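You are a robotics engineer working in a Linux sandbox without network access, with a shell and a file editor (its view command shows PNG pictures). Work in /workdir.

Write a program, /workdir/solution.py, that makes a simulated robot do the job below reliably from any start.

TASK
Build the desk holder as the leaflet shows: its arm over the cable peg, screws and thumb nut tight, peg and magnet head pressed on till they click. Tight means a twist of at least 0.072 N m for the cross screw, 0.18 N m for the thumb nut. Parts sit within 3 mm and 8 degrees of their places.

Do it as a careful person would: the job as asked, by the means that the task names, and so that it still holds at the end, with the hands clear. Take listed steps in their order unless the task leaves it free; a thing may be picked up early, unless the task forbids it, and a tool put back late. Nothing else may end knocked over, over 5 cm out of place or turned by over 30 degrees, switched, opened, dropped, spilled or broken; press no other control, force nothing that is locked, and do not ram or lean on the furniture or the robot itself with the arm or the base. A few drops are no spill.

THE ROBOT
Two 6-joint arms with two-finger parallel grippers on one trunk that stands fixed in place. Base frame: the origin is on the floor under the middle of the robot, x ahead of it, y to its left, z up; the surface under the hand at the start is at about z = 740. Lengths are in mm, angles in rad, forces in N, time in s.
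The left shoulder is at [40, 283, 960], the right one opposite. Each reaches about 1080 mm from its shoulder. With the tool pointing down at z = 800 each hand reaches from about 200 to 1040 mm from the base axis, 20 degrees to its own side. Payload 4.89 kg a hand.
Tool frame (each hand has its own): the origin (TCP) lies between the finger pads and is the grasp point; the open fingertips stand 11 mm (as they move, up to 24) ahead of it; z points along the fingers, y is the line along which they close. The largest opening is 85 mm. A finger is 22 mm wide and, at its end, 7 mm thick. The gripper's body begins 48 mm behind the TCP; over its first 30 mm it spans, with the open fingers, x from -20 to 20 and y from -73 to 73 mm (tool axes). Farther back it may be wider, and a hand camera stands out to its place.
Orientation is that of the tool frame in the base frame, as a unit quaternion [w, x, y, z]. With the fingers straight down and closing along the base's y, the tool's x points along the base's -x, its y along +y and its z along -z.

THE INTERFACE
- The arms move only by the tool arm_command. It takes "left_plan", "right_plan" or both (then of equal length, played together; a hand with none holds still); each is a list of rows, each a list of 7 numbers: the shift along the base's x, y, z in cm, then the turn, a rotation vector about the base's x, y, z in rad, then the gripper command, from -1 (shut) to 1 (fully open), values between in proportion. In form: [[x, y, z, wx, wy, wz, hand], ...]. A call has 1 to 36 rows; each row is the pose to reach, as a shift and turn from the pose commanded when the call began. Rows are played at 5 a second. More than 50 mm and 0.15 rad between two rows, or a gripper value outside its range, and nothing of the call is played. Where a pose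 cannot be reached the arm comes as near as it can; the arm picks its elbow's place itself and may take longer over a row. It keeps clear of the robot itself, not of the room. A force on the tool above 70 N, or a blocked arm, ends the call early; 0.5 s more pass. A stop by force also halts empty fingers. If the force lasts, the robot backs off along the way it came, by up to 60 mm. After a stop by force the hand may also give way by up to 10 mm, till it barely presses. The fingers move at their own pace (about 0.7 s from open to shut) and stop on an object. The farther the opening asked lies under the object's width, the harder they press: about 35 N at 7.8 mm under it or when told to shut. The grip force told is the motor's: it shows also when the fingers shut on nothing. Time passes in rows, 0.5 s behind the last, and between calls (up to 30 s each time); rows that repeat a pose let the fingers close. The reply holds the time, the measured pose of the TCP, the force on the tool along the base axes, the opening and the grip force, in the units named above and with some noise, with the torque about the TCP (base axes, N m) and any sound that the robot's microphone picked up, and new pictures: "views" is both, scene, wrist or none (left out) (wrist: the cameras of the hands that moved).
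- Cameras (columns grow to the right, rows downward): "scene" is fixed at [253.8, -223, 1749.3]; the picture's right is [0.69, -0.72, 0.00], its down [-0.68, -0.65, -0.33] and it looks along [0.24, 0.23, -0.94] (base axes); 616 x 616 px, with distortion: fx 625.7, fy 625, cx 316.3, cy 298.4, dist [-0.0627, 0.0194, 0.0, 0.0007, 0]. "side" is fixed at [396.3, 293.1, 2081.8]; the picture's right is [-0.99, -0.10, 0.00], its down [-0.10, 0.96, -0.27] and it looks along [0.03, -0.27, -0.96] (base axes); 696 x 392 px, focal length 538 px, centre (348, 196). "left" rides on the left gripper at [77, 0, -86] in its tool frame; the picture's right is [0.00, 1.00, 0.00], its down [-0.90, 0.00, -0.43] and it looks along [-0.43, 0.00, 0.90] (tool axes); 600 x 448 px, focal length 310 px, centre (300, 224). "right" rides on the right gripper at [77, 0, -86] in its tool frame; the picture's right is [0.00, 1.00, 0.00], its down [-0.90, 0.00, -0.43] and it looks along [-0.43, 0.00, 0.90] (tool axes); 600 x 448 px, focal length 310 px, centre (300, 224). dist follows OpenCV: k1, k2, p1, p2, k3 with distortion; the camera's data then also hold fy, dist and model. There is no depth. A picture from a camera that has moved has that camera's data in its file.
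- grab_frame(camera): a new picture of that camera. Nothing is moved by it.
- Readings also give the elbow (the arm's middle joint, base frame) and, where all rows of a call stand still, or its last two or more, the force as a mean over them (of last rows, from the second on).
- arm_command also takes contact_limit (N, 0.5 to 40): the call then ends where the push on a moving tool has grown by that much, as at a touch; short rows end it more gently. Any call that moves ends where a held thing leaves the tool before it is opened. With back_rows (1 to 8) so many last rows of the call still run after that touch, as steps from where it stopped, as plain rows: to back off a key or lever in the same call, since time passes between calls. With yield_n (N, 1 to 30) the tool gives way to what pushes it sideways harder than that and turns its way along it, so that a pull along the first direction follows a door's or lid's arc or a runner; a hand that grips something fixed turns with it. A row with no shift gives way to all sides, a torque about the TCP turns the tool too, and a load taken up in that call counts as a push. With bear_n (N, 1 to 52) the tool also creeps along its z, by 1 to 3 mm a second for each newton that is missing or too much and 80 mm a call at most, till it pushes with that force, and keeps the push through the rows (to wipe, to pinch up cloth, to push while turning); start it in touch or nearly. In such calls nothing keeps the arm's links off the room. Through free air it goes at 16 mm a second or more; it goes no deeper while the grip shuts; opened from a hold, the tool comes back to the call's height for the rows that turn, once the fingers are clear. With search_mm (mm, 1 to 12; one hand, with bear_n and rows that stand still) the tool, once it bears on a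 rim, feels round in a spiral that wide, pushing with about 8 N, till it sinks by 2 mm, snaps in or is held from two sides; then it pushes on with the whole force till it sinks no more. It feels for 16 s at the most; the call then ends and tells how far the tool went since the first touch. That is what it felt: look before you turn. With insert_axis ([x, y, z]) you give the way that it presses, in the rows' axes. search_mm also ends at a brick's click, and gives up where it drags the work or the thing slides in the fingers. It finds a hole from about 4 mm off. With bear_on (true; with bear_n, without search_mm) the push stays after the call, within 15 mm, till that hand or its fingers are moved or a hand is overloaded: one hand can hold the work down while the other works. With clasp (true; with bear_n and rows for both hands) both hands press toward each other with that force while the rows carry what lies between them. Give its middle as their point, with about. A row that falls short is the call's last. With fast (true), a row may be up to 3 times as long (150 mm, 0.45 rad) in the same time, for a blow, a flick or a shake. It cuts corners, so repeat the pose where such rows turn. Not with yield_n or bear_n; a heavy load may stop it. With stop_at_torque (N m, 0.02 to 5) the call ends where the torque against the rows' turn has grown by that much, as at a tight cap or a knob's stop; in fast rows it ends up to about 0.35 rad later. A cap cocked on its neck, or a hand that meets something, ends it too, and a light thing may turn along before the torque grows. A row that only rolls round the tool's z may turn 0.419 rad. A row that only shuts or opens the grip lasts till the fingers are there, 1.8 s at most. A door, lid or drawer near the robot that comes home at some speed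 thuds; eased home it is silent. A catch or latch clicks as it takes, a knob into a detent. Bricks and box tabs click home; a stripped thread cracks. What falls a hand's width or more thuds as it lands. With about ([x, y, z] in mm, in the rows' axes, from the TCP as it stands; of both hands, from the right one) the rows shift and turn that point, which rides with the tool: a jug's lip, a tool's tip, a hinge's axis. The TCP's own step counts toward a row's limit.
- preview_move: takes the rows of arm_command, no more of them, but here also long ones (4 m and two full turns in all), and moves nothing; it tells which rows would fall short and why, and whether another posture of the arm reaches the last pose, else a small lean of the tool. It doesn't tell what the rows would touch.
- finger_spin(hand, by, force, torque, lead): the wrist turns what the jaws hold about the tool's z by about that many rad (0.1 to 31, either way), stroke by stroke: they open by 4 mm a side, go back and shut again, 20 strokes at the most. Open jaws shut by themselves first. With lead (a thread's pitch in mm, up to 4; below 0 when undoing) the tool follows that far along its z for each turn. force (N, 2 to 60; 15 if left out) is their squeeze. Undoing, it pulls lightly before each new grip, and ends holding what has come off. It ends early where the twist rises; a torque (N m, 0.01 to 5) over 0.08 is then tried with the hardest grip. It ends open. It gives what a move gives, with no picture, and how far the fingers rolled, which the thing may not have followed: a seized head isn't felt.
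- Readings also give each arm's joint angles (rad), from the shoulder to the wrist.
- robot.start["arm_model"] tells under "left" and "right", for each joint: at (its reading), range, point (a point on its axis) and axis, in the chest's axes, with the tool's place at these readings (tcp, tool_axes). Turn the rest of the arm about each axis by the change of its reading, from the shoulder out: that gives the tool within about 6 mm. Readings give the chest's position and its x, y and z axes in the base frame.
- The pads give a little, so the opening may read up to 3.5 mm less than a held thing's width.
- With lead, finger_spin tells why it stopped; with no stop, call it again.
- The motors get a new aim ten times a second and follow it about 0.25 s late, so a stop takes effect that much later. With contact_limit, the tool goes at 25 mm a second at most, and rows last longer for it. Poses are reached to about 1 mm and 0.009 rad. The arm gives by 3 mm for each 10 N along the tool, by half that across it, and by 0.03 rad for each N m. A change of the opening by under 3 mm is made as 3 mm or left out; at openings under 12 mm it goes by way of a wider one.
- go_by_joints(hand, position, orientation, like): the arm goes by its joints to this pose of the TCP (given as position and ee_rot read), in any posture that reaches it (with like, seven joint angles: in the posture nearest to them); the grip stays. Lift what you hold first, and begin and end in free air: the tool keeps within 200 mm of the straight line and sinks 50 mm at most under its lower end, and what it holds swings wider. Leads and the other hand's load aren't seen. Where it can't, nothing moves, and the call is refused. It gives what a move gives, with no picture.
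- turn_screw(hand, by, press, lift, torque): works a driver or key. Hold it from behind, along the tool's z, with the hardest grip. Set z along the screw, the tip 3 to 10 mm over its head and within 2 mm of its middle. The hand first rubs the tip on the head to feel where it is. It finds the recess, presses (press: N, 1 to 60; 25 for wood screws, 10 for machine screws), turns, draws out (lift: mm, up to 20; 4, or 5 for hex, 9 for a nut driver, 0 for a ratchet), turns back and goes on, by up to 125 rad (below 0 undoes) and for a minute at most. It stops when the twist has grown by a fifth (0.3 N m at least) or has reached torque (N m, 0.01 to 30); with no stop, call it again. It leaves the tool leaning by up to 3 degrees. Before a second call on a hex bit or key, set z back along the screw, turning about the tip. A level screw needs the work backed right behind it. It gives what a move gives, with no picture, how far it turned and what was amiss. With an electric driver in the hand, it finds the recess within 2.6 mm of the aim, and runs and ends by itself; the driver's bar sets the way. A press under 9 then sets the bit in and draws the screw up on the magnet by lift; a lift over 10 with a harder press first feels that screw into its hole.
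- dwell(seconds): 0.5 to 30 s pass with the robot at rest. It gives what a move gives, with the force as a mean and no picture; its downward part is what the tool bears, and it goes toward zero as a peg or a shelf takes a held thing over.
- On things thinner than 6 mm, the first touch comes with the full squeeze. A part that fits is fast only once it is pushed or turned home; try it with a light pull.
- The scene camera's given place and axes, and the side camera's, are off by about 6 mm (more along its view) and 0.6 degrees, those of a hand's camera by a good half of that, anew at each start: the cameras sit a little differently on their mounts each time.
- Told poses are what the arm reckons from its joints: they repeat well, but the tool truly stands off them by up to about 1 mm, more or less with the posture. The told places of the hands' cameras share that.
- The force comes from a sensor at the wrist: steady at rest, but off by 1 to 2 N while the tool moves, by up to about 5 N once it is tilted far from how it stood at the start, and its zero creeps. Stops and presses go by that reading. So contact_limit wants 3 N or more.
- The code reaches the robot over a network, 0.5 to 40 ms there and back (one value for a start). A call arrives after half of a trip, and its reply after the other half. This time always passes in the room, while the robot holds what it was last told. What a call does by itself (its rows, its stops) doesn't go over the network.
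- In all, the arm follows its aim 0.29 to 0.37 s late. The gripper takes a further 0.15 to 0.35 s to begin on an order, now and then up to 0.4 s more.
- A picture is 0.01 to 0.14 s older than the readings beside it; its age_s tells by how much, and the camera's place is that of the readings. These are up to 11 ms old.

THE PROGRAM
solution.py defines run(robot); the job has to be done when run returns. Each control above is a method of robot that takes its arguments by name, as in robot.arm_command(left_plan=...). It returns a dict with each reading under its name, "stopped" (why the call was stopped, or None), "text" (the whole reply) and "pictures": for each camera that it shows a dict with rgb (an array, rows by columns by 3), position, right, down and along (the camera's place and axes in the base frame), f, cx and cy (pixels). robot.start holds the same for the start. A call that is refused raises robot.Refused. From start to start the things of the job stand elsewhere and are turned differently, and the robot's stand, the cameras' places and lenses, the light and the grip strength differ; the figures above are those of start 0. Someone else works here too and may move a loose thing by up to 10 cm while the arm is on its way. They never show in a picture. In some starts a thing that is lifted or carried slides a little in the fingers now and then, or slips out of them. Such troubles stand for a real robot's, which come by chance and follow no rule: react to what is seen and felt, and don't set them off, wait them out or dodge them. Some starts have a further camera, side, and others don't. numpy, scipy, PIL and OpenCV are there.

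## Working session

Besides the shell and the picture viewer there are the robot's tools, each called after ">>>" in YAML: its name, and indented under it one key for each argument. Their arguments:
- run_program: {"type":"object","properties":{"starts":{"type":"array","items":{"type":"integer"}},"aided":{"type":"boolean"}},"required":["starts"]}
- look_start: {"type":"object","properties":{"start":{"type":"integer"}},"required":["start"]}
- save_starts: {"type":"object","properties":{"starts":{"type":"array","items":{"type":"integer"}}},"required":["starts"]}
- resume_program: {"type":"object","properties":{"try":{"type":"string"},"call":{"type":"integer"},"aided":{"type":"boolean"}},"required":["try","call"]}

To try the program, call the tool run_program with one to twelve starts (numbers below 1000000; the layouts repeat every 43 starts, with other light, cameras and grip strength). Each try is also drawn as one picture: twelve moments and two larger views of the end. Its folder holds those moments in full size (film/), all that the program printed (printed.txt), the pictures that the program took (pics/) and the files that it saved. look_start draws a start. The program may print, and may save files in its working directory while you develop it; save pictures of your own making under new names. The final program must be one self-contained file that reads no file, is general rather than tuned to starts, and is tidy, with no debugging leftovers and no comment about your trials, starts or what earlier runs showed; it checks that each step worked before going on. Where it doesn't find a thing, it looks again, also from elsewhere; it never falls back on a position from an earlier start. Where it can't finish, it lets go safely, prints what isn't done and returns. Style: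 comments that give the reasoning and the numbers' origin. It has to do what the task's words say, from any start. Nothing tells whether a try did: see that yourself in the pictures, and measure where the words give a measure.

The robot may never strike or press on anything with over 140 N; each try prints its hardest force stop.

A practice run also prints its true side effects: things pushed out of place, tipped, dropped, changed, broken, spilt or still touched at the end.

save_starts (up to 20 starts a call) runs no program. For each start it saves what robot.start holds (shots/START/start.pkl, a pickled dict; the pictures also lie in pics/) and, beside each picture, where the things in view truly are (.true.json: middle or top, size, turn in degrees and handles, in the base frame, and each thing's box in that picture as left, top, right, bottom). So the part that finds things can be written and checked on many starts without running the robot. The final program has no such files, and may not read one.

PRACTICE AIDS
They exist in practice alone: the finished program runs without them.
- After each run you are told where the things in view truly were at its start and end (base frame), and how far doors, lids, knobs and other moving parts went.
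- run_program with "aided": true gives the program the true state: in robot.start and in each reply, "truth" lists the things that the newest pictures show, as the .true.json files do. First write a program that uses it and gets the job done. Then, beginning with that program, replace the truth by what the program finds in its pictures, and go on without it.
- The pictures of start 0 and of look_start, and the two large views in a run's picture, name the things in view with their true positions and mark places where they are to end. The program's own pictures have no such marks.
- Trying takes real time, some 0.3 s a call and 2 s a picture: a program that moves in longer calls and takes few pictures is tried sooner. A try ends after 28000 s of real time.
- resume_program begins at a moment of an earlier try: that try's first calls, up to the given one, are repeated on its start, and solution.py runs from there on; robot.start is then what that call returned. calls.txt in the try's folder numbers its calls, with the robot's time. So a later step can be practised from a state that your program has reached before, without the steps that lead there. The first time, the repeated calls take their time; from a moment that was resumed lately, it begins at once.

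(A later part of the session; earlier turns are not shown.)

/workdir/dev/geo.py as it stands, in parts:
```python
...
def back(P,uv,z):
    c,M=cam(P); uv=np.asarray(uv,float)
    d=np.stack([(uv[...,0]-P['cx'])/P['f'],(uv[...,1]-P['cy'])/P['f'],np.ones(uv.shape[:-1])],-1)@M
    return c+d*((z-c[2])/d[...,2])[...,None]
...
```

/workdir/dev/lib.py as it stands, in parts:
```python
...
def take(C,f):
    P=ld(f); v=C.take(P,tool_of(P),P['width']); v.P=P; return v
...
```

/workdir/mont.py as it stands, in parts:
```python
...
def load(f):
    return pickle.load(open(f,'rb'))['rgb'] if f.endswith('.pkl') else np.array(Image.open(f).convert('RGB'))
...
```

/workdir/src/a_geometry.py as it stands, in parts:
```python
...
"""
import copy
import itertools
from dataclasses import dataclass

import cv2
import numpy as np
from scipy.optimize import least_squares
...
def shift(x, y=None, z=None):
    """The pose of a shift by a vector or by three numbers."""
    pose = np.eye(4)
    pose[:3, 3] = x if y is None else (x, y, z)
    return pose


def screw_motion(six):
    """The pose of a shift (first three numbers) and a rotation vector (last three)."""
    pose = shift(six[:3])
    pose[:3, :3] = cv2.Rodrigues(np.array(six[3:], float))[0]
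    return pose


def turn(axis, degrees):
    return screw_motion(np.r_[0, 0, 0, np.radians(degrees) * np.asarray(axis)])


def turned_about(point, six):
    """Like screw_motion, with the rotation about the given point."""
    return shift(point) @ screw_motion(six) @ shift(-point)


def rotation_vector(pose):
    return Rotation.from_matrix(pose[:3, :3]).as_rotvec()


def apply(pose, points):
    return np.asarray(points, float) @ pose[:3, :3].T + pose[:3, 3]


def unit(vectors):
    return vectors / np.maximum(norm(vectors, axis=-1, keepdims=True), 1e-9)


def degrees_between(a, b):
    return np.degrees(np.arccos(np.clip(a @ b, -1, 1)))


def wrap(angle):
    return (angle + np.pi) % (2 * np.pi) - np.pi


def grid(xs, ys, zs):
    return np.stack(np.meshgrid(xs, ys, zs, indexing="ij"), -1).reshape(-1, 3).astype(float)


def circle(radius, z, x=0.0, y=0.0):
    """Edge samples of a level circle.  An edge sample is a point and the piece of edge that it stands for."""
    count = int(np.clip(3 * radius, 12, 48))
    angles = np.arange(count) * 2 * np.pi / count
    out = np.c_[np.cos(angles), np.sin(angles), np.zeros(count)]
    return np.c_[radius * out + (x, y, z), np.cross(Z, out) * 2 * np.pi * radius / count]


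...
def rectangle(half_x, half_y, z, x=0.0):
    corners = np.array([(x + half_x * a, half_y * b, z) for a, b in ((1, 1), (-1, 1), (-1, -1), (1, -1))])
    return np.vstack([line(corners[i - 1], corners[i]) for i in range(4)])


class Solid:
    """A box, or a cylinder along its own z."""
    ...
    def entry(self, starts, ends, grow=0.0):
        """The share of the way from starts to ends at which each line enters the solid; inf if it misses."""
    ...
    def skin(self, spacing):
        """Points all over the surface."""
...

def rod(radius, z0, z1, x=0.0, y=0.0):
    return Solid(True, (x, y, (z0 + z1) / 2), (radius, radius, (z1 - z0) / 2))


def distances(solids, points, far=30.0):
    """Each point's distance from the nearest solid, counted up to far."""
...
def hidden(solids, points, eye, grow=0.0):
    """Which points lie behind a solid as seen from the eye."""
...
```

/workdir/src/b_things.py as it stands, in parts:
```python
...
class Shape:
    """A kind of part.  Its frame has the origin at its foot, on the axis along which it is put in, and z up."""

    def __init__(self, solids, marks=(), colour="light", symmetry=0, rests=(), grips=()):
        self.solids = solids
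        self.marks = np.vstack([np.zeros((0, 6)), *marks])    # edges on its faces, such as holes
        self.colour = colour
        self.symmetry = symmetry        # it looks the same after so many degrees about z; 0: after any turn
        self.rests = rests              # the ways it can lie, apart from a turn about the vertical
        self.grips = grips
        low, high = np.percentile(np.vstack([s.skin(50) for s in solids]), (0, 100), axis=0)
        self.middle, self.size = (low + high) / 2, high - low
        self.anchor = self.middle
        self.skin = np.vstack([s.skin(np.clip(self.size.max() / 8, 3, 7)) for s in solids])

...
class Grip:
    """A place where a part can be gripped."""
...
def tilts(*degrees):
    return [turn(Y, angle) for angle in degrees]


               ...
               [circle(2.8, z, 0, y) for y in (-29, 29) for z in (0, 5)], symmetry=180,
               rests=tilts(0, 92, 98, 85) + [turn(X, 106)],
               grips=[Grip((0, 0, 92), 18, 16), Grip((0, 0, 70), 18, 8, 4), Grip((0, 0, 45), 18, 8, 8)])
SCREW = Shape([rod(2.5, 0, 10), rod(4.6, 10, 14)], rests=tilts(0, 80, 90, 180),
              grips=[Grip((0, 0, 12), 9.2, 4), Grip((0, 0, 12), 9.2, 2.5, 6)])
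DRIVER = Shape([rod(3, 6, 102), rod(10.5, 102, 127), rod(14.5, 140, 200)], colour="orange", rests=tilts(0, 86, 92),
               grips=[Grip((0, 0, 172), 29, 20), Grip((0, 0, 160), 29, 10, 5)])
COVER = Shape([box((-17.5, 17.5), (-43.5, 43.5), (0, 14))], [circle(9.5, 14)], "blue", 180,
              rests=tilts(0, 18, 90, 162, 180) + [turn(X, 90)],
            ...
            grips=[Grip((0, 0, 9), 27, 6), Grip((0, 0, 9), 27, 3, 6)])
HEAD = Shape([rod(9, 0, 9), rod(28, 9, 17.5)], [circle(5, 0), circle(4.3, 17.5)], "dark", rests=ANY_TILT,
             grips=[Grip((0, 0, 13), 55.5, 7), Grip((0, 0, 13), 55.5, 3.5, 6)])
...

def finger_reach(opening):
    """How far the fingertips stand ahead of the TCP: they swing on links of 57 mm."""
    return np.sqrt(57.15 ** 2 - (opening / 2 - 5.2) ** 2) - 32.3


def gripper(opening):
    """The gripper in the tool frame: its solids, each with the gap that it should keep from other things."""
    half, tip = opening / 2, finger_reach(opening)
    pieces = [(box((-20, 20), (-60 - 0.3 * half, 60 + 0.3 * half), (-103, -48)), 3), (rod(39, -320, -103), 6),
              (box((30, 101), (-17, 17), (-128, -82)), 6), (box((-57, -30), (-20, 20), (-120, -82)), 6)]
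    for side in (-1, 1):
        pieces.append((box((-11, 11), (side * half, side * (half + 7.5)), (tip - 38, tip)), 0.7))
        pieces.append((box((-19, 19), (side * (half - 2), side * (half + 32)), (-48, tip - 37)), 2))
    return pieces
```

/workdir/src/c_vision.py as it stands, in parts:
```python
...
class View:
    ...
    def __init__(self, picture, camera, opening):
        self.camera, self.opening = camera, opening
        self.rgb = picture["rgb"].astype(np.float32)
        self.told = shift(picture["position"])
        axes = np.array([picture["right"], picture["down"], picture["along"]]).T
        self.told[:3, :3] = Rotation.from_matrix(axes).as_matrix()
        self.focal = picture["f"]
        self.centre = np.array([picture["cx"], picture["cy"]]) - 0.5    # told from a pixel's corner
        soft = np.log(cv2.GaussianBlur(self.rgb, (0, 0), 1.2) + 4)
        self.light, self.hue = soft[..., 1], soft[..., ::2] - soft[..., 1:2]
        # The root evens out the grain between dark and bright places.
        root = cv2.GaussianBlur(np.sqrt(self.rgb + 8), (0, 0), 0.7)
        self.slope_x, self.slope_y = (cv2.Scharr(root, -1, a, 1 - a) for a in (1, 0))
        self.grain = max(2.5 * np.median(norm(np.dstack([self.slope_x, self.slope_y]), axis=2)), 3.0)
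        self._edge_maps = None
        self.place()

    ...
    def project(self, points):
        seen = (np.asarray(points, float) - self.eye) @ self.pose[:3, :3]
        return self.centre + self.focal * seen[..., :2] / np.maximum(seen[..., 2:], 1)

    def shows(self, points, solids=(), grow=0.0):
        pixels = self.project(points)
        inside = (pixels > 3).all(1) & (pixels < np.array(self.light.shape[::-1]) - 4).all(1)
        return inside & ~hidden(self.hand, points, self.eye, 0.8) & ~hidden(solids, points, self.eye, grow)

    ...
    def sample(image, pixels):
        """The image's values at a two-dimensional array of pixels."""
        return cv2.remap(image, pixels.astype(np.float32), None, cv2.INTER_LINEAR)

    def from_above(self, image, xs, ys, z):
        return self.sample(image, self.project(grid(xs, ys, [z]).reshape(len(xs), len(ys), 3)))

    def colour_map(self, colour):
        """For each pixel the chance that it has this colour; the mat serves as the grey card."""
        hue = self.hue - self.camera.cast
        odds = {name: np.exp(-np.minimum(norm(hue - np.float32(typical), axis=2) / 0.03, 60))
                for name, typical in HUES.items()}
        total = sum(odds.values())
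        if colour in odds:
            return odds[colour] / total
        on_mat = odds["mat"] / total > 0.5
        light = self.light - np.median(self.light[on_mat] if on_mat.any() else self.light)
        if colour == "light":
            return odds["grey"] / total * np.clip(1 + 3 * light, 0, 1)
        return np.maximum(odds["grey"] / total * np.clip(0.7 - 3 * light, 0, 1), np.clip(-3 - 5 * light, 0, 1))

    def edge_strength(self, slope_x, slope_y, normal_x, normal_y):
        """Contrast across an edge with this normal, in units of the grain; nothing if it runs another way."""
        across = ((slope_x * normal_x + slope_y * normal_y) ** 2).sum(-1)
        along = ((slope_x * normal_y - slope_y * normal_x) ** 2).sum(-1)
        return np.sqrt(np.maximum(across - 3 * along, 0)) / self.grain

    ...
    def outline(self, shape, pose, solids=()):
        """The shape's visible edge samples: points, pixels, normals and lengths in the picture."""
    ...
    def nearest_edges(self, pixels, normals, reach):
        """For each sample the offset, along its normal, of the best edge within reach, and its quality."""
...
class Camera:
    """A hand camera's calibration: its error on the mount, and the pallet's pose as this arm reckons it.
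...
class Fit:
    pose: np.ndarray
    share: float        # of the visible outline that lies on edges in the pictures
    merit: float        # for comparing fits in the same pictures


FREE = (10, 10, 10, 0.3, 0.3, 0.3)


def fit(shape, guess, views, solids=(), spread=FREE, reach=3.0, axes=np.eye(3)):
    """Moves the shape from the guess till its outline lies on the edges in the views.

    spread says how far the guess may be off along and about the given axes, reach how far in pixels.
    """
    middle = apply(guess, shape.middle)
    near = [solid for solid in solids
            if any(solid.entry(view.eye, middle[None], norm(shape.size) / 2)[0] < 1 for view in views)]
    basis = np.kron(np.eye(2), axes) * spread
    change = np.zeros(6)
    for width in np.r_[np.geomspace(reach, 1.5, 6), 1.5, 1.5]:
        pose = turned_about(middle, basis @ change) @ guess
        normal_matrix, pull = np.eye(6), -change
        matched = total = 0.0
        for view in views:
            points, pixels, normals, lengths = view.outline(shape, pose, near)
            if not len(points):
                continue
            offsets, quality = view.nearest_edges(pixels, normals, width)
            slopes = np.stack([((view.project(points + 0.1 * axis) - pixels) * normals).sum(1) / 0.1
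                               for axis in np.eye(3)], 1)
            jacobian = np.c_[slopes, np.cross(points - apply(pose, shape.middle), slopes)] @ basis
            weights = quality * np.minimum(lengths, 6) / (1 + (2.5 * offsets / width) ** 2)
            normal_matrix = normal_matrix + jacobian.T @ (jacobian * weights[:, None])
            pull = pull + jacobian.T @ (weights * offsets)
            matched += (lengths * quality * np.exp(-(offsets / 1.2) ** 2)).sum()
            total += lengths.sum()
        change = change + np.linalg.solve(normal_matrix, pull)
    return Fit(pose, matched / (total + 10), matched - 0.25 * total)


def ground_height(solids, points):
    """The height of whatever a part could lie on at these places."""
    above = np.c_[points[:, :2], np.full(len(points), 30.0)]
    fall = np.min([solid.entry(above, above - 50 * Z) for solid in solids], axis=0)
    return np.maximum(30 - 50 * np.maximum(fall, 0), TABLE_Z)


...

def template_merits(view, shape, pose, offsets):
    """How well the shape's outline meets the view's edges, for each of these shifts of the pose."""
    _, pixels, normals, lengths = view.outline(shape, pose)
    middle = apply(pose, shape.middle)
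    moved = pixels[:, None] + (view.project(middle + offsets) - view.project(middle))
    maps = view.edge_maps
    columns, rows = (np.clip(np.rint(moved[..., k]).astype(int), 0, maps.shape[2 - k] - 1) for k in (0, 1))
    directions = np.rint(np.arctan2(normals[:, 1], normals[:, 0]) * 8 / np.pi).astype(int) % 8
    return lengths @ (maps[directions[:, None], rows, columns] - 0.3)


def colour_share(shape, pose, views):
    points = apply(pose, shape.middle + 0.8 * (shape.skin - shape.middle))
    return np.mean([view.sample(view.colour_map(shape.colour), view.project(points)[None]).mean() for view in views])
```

View /workdir/v/o.png

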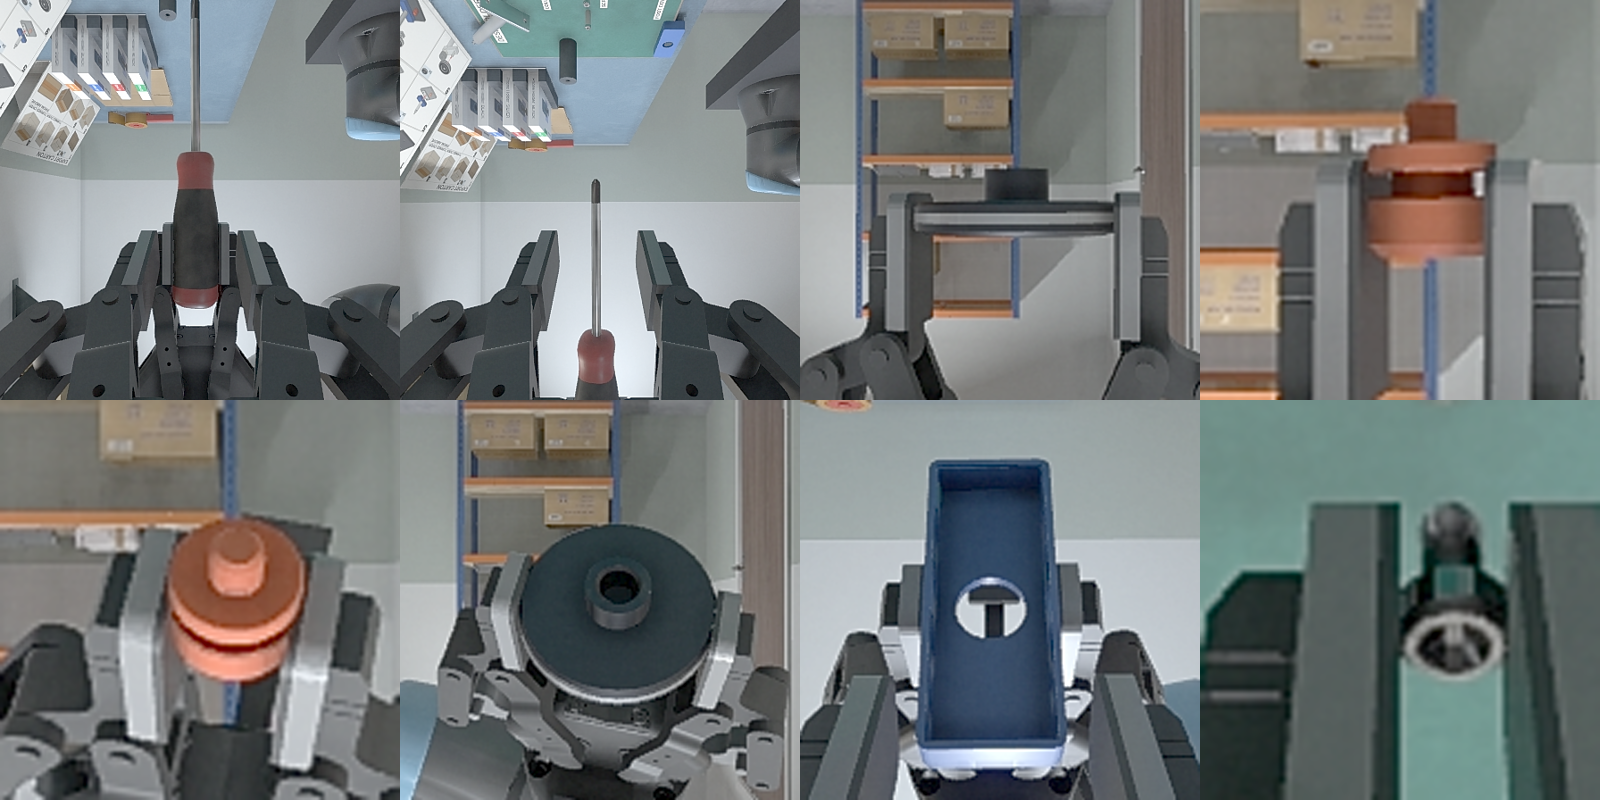

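```bash
cd /workdir && python3 - <<'EOF'
def sub(f,a,b):
    s=open(f).read(); assert s.count(a)==1,(a,s.count(a)); open(f,'w').write(s.replace(a,b))
def span(f,a,b,new):
    s=open(f).read(); i=s.index(a); j=s.index(b,i); open(f,'w').write(s[:i]+new+s[j:])
open('dev/ed.py','w').write('''def sub(f,a,b):
    s=open(f).read(); assert s.count(a)==1,(a,s.count(a)); open(f,'w').write(s.replace(a,b))
def span(f,a,b,new):
    s=open(f).read(); assert s.count(a)==1,(a,s.count(a)); i=s.index(a); j=s.index(b,i+1) if b else len(s); open(f,'w').write(s[:i]+new+s[j:])
G,T,V,H,B,J=['/workdir/src/'+n+'.py' for n in ('a_geometry','b_things','c_vision','d_hand','e_bench','f_job')]
''')
exec(open('dev/ed.py').read())
sub(G,'''def rod(radius, z0, z1, x=0.0, y=0.0):
    return Solid(True, (x, y, (z0 + z1) / 2), (radius, radius, (z1 - z0) / 2))
''','''def rod(radius, z0, z1, x=0.0, y=0.0, rims=True):
    """An upright cylinder; without rims it is a stretch of a smooth body."""
    solid = Solid(True, (x, y, (z0 + z1) / 2), (radius, radius, (z1 - z0) / 2))
    if not rims:
        solid.rims = solid.rims[:0]
    return solid
''')
sub(G,'import copy\nimport itertools\nfrom dataclasses import dataclass\n','import copy\nimport heapq\nimport itertools\nfrom dataclasses import dataclass, field\nfrom functools import lru_cache\n')
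sub(G,'''def degrees_between(a, b):
    return np.degrees(np.arccos(np.clip(a @ b, -1, 1)))
''','''def degrees_between(a, b):
    return np.degrees(np.arccos(np.clip(a @ b, -1, 1)))


def swing(a, b):
    """The shortest turn that takes the direction a to b."""
    return turn(unit(np.cross(a, b)), degrees_between(a, b))


def raised(pose, height):
    return shift(0, 0, height) @ pose
''')
sub(T,'        self.anchor = self.middle\n','')
span(T,'SCREW = Shape','COVER = Shape','''SCREW = Shape([rod(2.5, 0, 10), rod(4.6, 10, 12.7), rod(3.8, 12.7, 14, rims=False)], [circle(3.8, 14), circle(2.6, 14)],
              rests=tilts(0, 80, 90, 180), grips=[Grip((0, 0, 12), 9.2, 3.5), Grip((0, 0, 12), 9.2, 2, 6)])
DRIVER = Shape([rod(1.5, 0, 4), rod(3, 4, 103, rims=False), rod(12, 104, 114), rod(10.7, 114, 127),
                rod(12, 127, 140, rims=False), rod(14.2, 140, 160, rims=False), rod(15, 160, 193, rims=False),
                rod(15, 193, 202)], colour="orange", rests=tilts(0, 86, 92),
               grips=[Grip((0, 0, 172), 29, 20), Grip((0, 0, 155), 29, 10, 5)])
''')
sub(T,'''(0, 14))], [circle(9.5, 14)], "blue", 180,''','''(0, 14))], [circle(9.5, 14), rectangle(15.5, 41.5, 0)], "blue", 180,''')
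sub(T,'''HEAD = Shape([rod(9, 0, 9), rod(28, 9, 17.5)], [circle(5, 0), circle(4.3, 17.5)], "dark", rests=ANY_TILT,''','''HEAD = Shape([rod(9, 0, 9), rod(27.7, 9.3, 16.5), rod(26.5, 16.5, 17.5, rims=False)],
             [circle(5, 0), circle(4.3, 17.5), circle(15.8, 17.5)], "dark", rests=ANY_TILT,''')
sub(T,'''def finger_reach''','''# The leaflet, from the middle of its lower edge: a card that leans back.
LEAFLET = box((0, 15), (-215, 215), (0, 300)).at(turn(Y, 27))


def finger_reach''')
sub(T,'''    return pieces
''','''    return pieces


@lru_cache
def gripper_skin(opening):
    """Points all over the gripper, and the gap that each should keep."""
    skins = [(solid.skin(3 + 1.3 * gap), gap) for solid, gap in gripper(opening)]
    return np.vstack([skin for skin, _ in skins]), np.concatenate([np.full(len(skin), gap) for skin, gap in skins])
''')
sub(V,'        self._edge_maps = None\n','        self._edge_maps, self._colour_maps = None, {}\n')
span(V,'    def colour_map','    def edge_strength','''    def colour_map(self, colour):
        """For each pixel the chance that it has this colour.  The mat serves as the grey card."""
        maps = self._colour_maps
        if not maps:
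            hue = self.hue - self.camera.cast
            odds = {name: np.exp(-np.minimum(norm(hue - np.float32(typical), axis=2) / 0.03, 60))
                    for name, typical in HUES.items()}
            total = sum(odds.values())
            maps.update({name: value / total for name, value in odds.items()})
            on_mat = maps["mat"] > 0.5
            light = self.light - np.median(self.light[on_mat] if on_mat.any() else self.light)
            maps["light"] = maps["grey"] * np.clip(1 + 3 * light, 0, 1)
            maps["dark"] = np.maximum(maps["grey"] * np.clip(0.7 - 3 * light, 0, 1), np.clip(-3 - 5 * light, 0, 1))
        return maps[colour]

''')
span(V,'FREE = (','def template_merits','''FREE = (10, 10, 10, 0.3, 0.3, 0.3)


def fit(shape, guess, views, solids=(), spread=FREE, reach=4.0, frame=None):
    """Moves the shape from the guess till its outline lies on the edges in the views; the solids may hide it.

    spread says how far the guess may be off along and about the axes of the frame (the pallet's axes at the
    shape's middle if left out), reach how far in pixels.
    """
    middle = apply(guess, shape.middle)
    frame = shift(middle) if frame is None else frame
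    near = [solid for solid in solids
            if any(solid.entry(view.eye, middle[None], norm(shape.size) / 2)[0] < 1 for view in views)]
    basis = np.kron(np.eye(2), frame[:3, :3]) * spread
    change = np.zeros(6)
    for width in np.r_[np.geomspace(reach, 1.5, 6), 1.5, 1.5]:
        motion = basis @ change
        pose = turned_about(frame[:3, 3], motion) @ guess
        normal_matrix, pull = np.eye(6), -change
        matched = total = 0.0
        for view in views:
            points, pixels, normals, lengths = view.outline(shape, pose, near)
            if not len(points):
                continue
            offsets, quality = view.nearest_edges(pixels, normals, width)
            slopes = np.stack([((view.project(points + 0.1 * axis) - pixels) * normals).sum(1) / 0.1
                               for axis in np.eye(3)], 1)
            jacobian = np.c_[slopes, np.cross(points - frame[:3, 3] - motion[:3], slopes)] @ basis
            weights = quality * np.minimum(lengths, 6) / (1 + (2.5 * offsets / width) ** 2) / 3
            normal_matrix = normal_matrix + jacobian.T @ (jacobian * weights[:, None])
            pull = pull + jacobian.T @ (weights * offsets)
            matched += (lengths * quality * np.exp(-(offsets / 1.2) ** 2)).sum()
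            total += lengths.sum()
        change = change + np.linalg.solve(normal_matrix, pull)
    # A quarter of any outline meets some edge by chance.
    return Fit(pose, matched / (total + 10), matched - 0.25 * total, total)


def ground_height(solids, points):
    """The height of whatever a part could lie on at these places."""
    above = np.c_[points[:, :2], np.full(len(points), 30.0)]
    fall = np.min([solid.entry(above, above - 50 * Z) for solid in solids], axis=0)
    return np.maximum(30 - 50 * np.maximum(fall, 0), TABLE_Z)


def colour_spots(shape, views, things, count=4):
    """The likeliest places for a part: patches of its colour that the known things don't account for."""
    step = 3
    xs, ys = np.arange(-200, 330, step), np.arange(-390, 480, step)
    points = grid(xs, ys, [0])
    points[:, 2] = ground_height(FLOORS + FIXTURES[:1], points) + (4 if shape.colour == "light" else 10)
    known = things + FIXTURES[1:] + (FIXTURES[:1] + PRINT if shape.colour in ("light", "dark") else [])
    votes, seen = np.zeros(len(points)), np.zeros(len(points))
    for view in views:
        shown = view.shows(points)
        shown[shown] = ~hidden(known, view.eye + (points[shown] - view.eye) * 1.2, view.eye, 1.5)
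        pixels = view.project(points).reshape(len(xs), -1, 2)
        votes += shown * view.sample(view.colour_map(shape.colour), pixels).ravel()
        seen += shown
    plan = (votes / (seen + 0.5)).reshape(len(xs), -1)
    plan[:, ys < -335] *= 0.35      # the grey floor shows through the bench's clear edge strip
    blur = max(np.median(shape.size) / 2.5, 3) / step
    plan = cv2.GaussianBlur(plan, (0, 0), blur) - 0.8 * cv2.GaussianBlur(plan, (0, 0), 3 * blur)
    spots = []
    while len(spots) < count and plan.max() > 0.01:
        spots.append(points[plan.argmax()])
        plan[(norm(points - spots[-1], axis=1) < np.median(shape.size) / 2 + 12).reshape(plan.shape)] = 0
    return spots


def search(shape, spot, views, solids):
    """Tries all the ways the part can lie about this spot; returns the most promising poses."""
    radius = norm(shape.size) / 2
    span = np.linspace(-24, 24, 21) if radius > 41 else np.linspace(-12, 12, 15)
    around = spot + grid(np.linspace(-radius, radius, 9), np.linspace(-radius, radius, 9), [0])
    heights = ground_height(solids, around)
    offsets = grid(span, span, [z for z in (TABLE_Z, 0, 9, 14) if (np.abs(heights - z) < 2.5).any()] or [0])
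    guesses = []
    for rest in shape.rests:
        period = shape.symmetry if abs(rest[2, 2]) > 0.999 else 360
        tried = []
        for yaw in np.arange(0, max(period, 1), 400 / radius if radius > 41 else 20):
            pose = turn(Z, yaw) @ rest
            pose = shift(*(spot - apply(pose, shape.showy))[:2], -apply(pose, shape.skin)[:, 2].min()) @ pose
            merits = sum(template_merits(view, shape, pose, offsets) for view in views)
            tried.append((merits.max(), shift(offsets[merits.argmax()]) @ pose))
        guesses += sorted(tried, key=lambda guess: -guess[0])[:2]
    return [pose for _, pose in sorted(guesses, key=lambda guess: -guess[0])[:12]]


def best_fit(shape, guesses, views, solids):
    """The best of these guesses that has the part's colour and neither floats nor sinks into anything."""
    fits = [fit(shape, guess, views, solids) for guess in guesses]
    for found in sorted(fits, key=lambda found: -found.merit):
        gap = distances(solids, apply(found.pose, shape.skin)).min()
        if abs(gap) < 3 and colour_share(shape, found.pose, views) > 0.15:
            return levelled(shape, found, views, solids)
    return None


def levelled(shape, found, views, solids):
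    """A part that seems to stand nearly upright is taken to stand flat on its support, if that fits as well."""
    if degrees_between(found.pose[:3, 2], Z) > 14:
        return found
    middle = apply(found.pose, shape.middle)
    flat = shift(middle) @ swing(found.pose[:3, 2], Z) @ shift(-middle) @ found.pose
    flat = raised(flat, 1.5 - distances(solids, apply(raised(flat, 1.5), shape.skin[shape.skin[:, 2] < 0.1])).min())
    flat = fit(shape, flat, views, solids, (3, 3, 0, 0, 0, 0.1))
    return flat if flat.share > 0.85 * found.share else found


''')
sub(V,'''    merit: float        # for comparing fits in the same pictures
''','''    merit: float        # for comparing fits in the same pictures
    length: float       # of the visible outline, in pixels
''')
open(V,'a').write('''def find_leaflet(views):
    """The leaflet as a solid, from its lower edge: the first wide white band behind the pallet.  Or None."""
    xs, ys = np.arange(120, 340, 2.0), np.arange(-330, 365, 4.0)
    points = grid(xs, ys, [TABLE_Z])
    seen = np.array([view.shows(points).reshape(len(xs), -1) for view in views])
    light = np.array([view.from_above(view.colour_map("light"), xs, ys, TABLE_Z) for view in views])
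    white = (light * seen).sum(0) / (seen.sum(0) + 0.1)
    white = cv2.morphologyEx(white, cv2.MORPH_OPEN, np.ones((4, 1)))
    rise = np.clip((white[3:] - white[:-3]) * seen.any(0)[:-3], 0, 1)
    best = (0,)
    for yaw, x in itertools.product(np.arange(-25, 25, 0.5), range(166, 300, 2)):
        rows = np.rint((x - np.tan(np.radians(yaw)) * ys - xs[0] - 3) / 2).astype(int)
        edge = rise[np.clip(rows, 0, len(rise) - 1), np.arange(len(ys))]
        cover = np.convolve(edge, np.ones(105) / 105, "same")       # 105 steps are its width
        y = ys[cover > cover.max() - 0.02].mean()
        best = max(best, (cover.max(), x - np.tan(np.radians(yaw)) * y, y, yaw))
    return LEAFLET.at(shift(best[1], best[2], TABLE_Z) @ turn(Z, best[3])) if best[0] > 0.3 else None


''')
sub(T,'''rests=(), grips=()):''','''rests=(), grips=(), showy=None):''')
sub(T,'''        self.skin = np''','''        self.showy = self.middle if showy is None else showy    # where its colour shows most
        self.skin = np''')
sub(T,'''rests=tilts(0, 92, 98, 85) + [turn(X, 106)],''','''rests=tilts(0, 92) + [turn(X, 106)], showy=(0, 0, 10),''')
sub(T,'''rests=tilts(0, 86, 92),''','''rests=tilts(86), showy=(0, 0, 115),''')
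EOF
cat > src/d_hand.py <<'EOF'
# ---------------------------------------------------------------- one arm

DOWN = turn(Y, 180)     # the tool pointing down, its camera toward the robot
WIDE = 85.0


def attitude(tool):
    """Splits the tool's orientation into a spin about the vertical and a lean (a rotation vector)."""
    lean = swing(-Z, tool[:3, 2])
    rest = lean.T @ tool @ DOWN
    return np.r_[rotation_vector(lean)[:2], np.arctan2(rest[1, 0], rest[0, 0])]


def from_attitude(position, lean_and_spin):
    return screw_motion(np.r_[position, lean_and_spin[:2], 0]) @ turn(Z, np.degrees(lean_and_spin[2])) @ DOWN


@dataclass
class Posture:
    """How the arm stands for a pose of the tool."""
    spin: float         # the tool's turn about the vertical, counted the way the last joint gets there
    strain: float       # 0 when at ease, inf when out of reach
    links: np.ndarray   # points along wrist and forearm


class Hand:
    """Moves one arm and reads its sensors."""

    def __init__(self, robot, name):
        self.robot, self.name = robot, name
        self.shoulder = np.add(robot.start["arm_model"][name]["point"][0], robot.start["chest position"])
        self.side = np.sign(self.shoulder[1])
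        self.camera = Camera()
        self.read(robot.start)
        self.aim = self.reached     # the pose last commanded, in the base frame; rows count from it
        self.jaw = min(self.opening, WIDE)

    def read(self, reply):
        self.reply = reply
        self.reached = shift(reply[self.name + "_position"])
        self.reached[:3, :3] = Rotation.from_quat(np.roll(reply[self.name + "_ee_rot"], -1)).as_matrix()
        self.force = np.array(reply.get(self.name + "_mean force", reply[self.name + "_ft_force"]))
        self.torque = np.array(reply[self.name + "_torque"])
        self.opening = min(reply[self.name + "_gripper_width"], WIDE)

    @property
    def tool(self):
        return inv(self.camera.pallet) @ self.reached

    @property
    def parking(self):
        """Out to its own side, over the boxes and under the shelf."""
        return inv(self.camera.pallet) @ shift(450, 640 * self.side, 1120) @ DOWN

    def posture(self, tool):
        """Solves the arm (elbow up); the link lengths are those of arm_model."""
        shoulder = apply(inv(self.camera.pallet), self.shoulder)
        wrist = apply(tool, (0, 0, -242))
        x, y, _ = wrist - shoulder
        heading = np.arctan2(y, x) + self.side * np.arcsin(min(134 / np.hypot(x, y), 1))
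        across = np.array([-np.sin(heading), np.cos(heading), 0])
        inward = unit(np.cross(across, tool[:3, 2]))
        roll = np.arctan2(inward @ tool[:3, 1], inward @ tool[:3, 0])
        knuckle = wrist + 100 * inward
        forearm = knuckle + 127 * self.side * across
        span, along = norm(forearm - shoulder), unit(forearm - shoulder)
        ahead = (span ** 2 + 425 ** 2 - 392 ** 2) / (2 * span)
        elbow = shoulder + ahead * along + np.sqrt(max(425 ** 2 - ahead ** 2, 0)) * np.cross(along, across)
        links = np.vstack([np.linspace(wrist, knuckle, 4), np.linspace(knuckle, forearm, 4),
                           np.linspace(forearm, elbow, 10)])
        strain = max(abs(roll) - 1.2, 0) * 2 + max(380 - np.hypot(x, y), 330 - span, span - 720, 0) / 5
        if abs(roll) > 2.9 or not 220 < span < 795 or np.hypot(x, y) < 260 or abs(across @ tool[:3, 2]) > 0.9:
            strain = np.inf
        return Posture(heading + roll, strain, links)

    def way(self, start, end, step=45.0, angle=0.11):
        """Poses along the straight line to the end, turning the way round that the last joint can follow."""
        first, change = attitude(start), attitude(end) - attitude(start)
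        by_joints = self.posture(end).spin - self.posture(start).spin
        change[2] = by_joints + wrap(change[2] - by_joints)
        run = end[:3, 3] - start[:3, 3]
        count = int(max(norm(run) / step, (norm(change[:2]) + abs(change[2])) / angle)) + 1
        return [from_attitude(start[:3, 3] + share * run, first + share * change)
                for share in np.arange(1, count + 1) / count]

    def rows(self, poses):
        rows, last = [], np.zeros(3)
        for pose in poses:
            pose = self.camera.pallet @ pose
            short = rotation_vector(pose @ inv(self.aim))
            last = min((short, short - 2 * np.pi * unit(short)), key=lambda vector: norm(vector - last))
            rows.append([*(pose[:3, 3] - self.aim[:3, 3]) / 10, *last, 2 * self.jaw / WIDE - 1])
        return np.array(rows).tolist()

    def reaches(self, stops):
        """Whether the arm gets to each of these poses in turn without meeting the robot or a joint's end."""
        poses = [pose for a, b in zip([self.tool] + stops, stops) for pose in self.way(a, b, 1000, 1.5)]
        try:
            return "fall short" not in self.robot.preview_move(**{self.name + "_plan": self.rows(poses)})["text"]
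        except self.robot.Refused:
            return False

    def play(self, poses, **options):
        """Plays the poses as rows; returns why that was stopped, or None."""
        while poses:
            # A call ends before it has turned half way round, where rotation vectors become ambiguous.
            turns = [norm(row[3:6]) for row in self.rows(poses[:36])]
            count = next((k for k, angle in enumerate(turns) if angle > 2.5), len(turns))
            self.read(self.robot.arm_command(**{self.name + "_plan": self.rows(poses[:count])}, **options))
            self.aim, poses = self.camera.pallet @ poses[count - 1], poses[count:]
            # After a stop, a press or a row out of reach, the robot counts on from where the tool is.
            if self.reply["stopped"] or "bear_n" in options or norm(self.aim[:3, 3] - self.reached[:3, 3]) > 3:
                self.aim = self.reached
            if self.reply["stopped"]:
                return self.reply["stopped"]
            if poses and self.aim is self.reached:
                return "out of reach"
        return None

    def move(self, *stops, step=45.0, **options):
        """Goes in straight lines through these poses, with a short halt at each."""
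        angle = 0.25 if options.get("fast") else 0.11
        starts = [inv(self.camera.pallet) @ self.aim, *stops]
        return self.play([pose for a, b in zip(starts, stops) for pose in self.way(a, b, step, angle) + [b]], **options)

    def home_in(self, target, back, **options):
        """Comes up to the target from this far back in two moves, each of which takes out the servos' error."""
        for share in (0.5, 0):
            self.aim = self.reached
            if stop := self.move(shift(share * back) @ target, step=5, **options):
                return stop
        return None

    def stay(self, rows, **options):
        return self.play([inv(self.camera.pallet) @ self.aim] * rows, **options)

    def press(self, force, rows=6, **options):
        """Bears straight down with this force, however the tool leans."""
        if degrees_between(self.tool[:3, 2], -Z) > 3:
            options["insert_axis"] = [0, 0, -1]
        return self.stay(rows, bear_n=force, **options)

    def set_jaw(self, opening):
        self.jaw = opening
        self.stay(3)

    def skill(self, name, **arguments):
        """Runs one of the robot's own routines; returns what it tells."""
        self.read(getattr(self.robot, name)(hand=self.name, **arguments))
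        self.aim = self.reached
        return self.reply["text"]

    def look(self):
        picture = self.robot.grab_frame(camera=self.name)["pictures"][self.name]
        return self.camera.take(picture, self.reached, self.opening)


EOF
python3 -c "
import pickle
print([k for k in pickle.load(open('shots/7/start.pkl','rb'))])"; grep -h -i -E "search|felt|twist|rolled|snap" runs/0{05,06,11}_start11/printed.txt | cut -c1-520 | sed 's/.*w [0-9.]* //' | sort -u | head -20
```

```text
['stopped', 'text', 't', 'left_position', 'left_ee_rot', 'left_ft_force', 'left_torque', 'left_gripper_width', 'left_finger_force', 'left_joint angles', 'left_elbow', 'right_position', 'right_ee_rot', 'right_ft_force', 'right_torque', 'right_gripper_width', 'right_finger_force', 'right_joint angles', 'right_elbow', 'chest position', 'chest axes', 'pictures', 'arm_model']
(right hand): it sank and bears again, or is held from two sides; the commanded pose is now the measured one']
34.9 ['turned: 5.184', 'stopped: the twist has grown']
['fingers rolled: 15.708', 'strokes: 6']
['fingers rolled: 17.802', 'strokes: 7']
['fingers rolled: 4.59', 'strokes: 4', 'stopped: the twist at the wrist rose to the torque asked for']
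['heard: snap']
heard: snap
```

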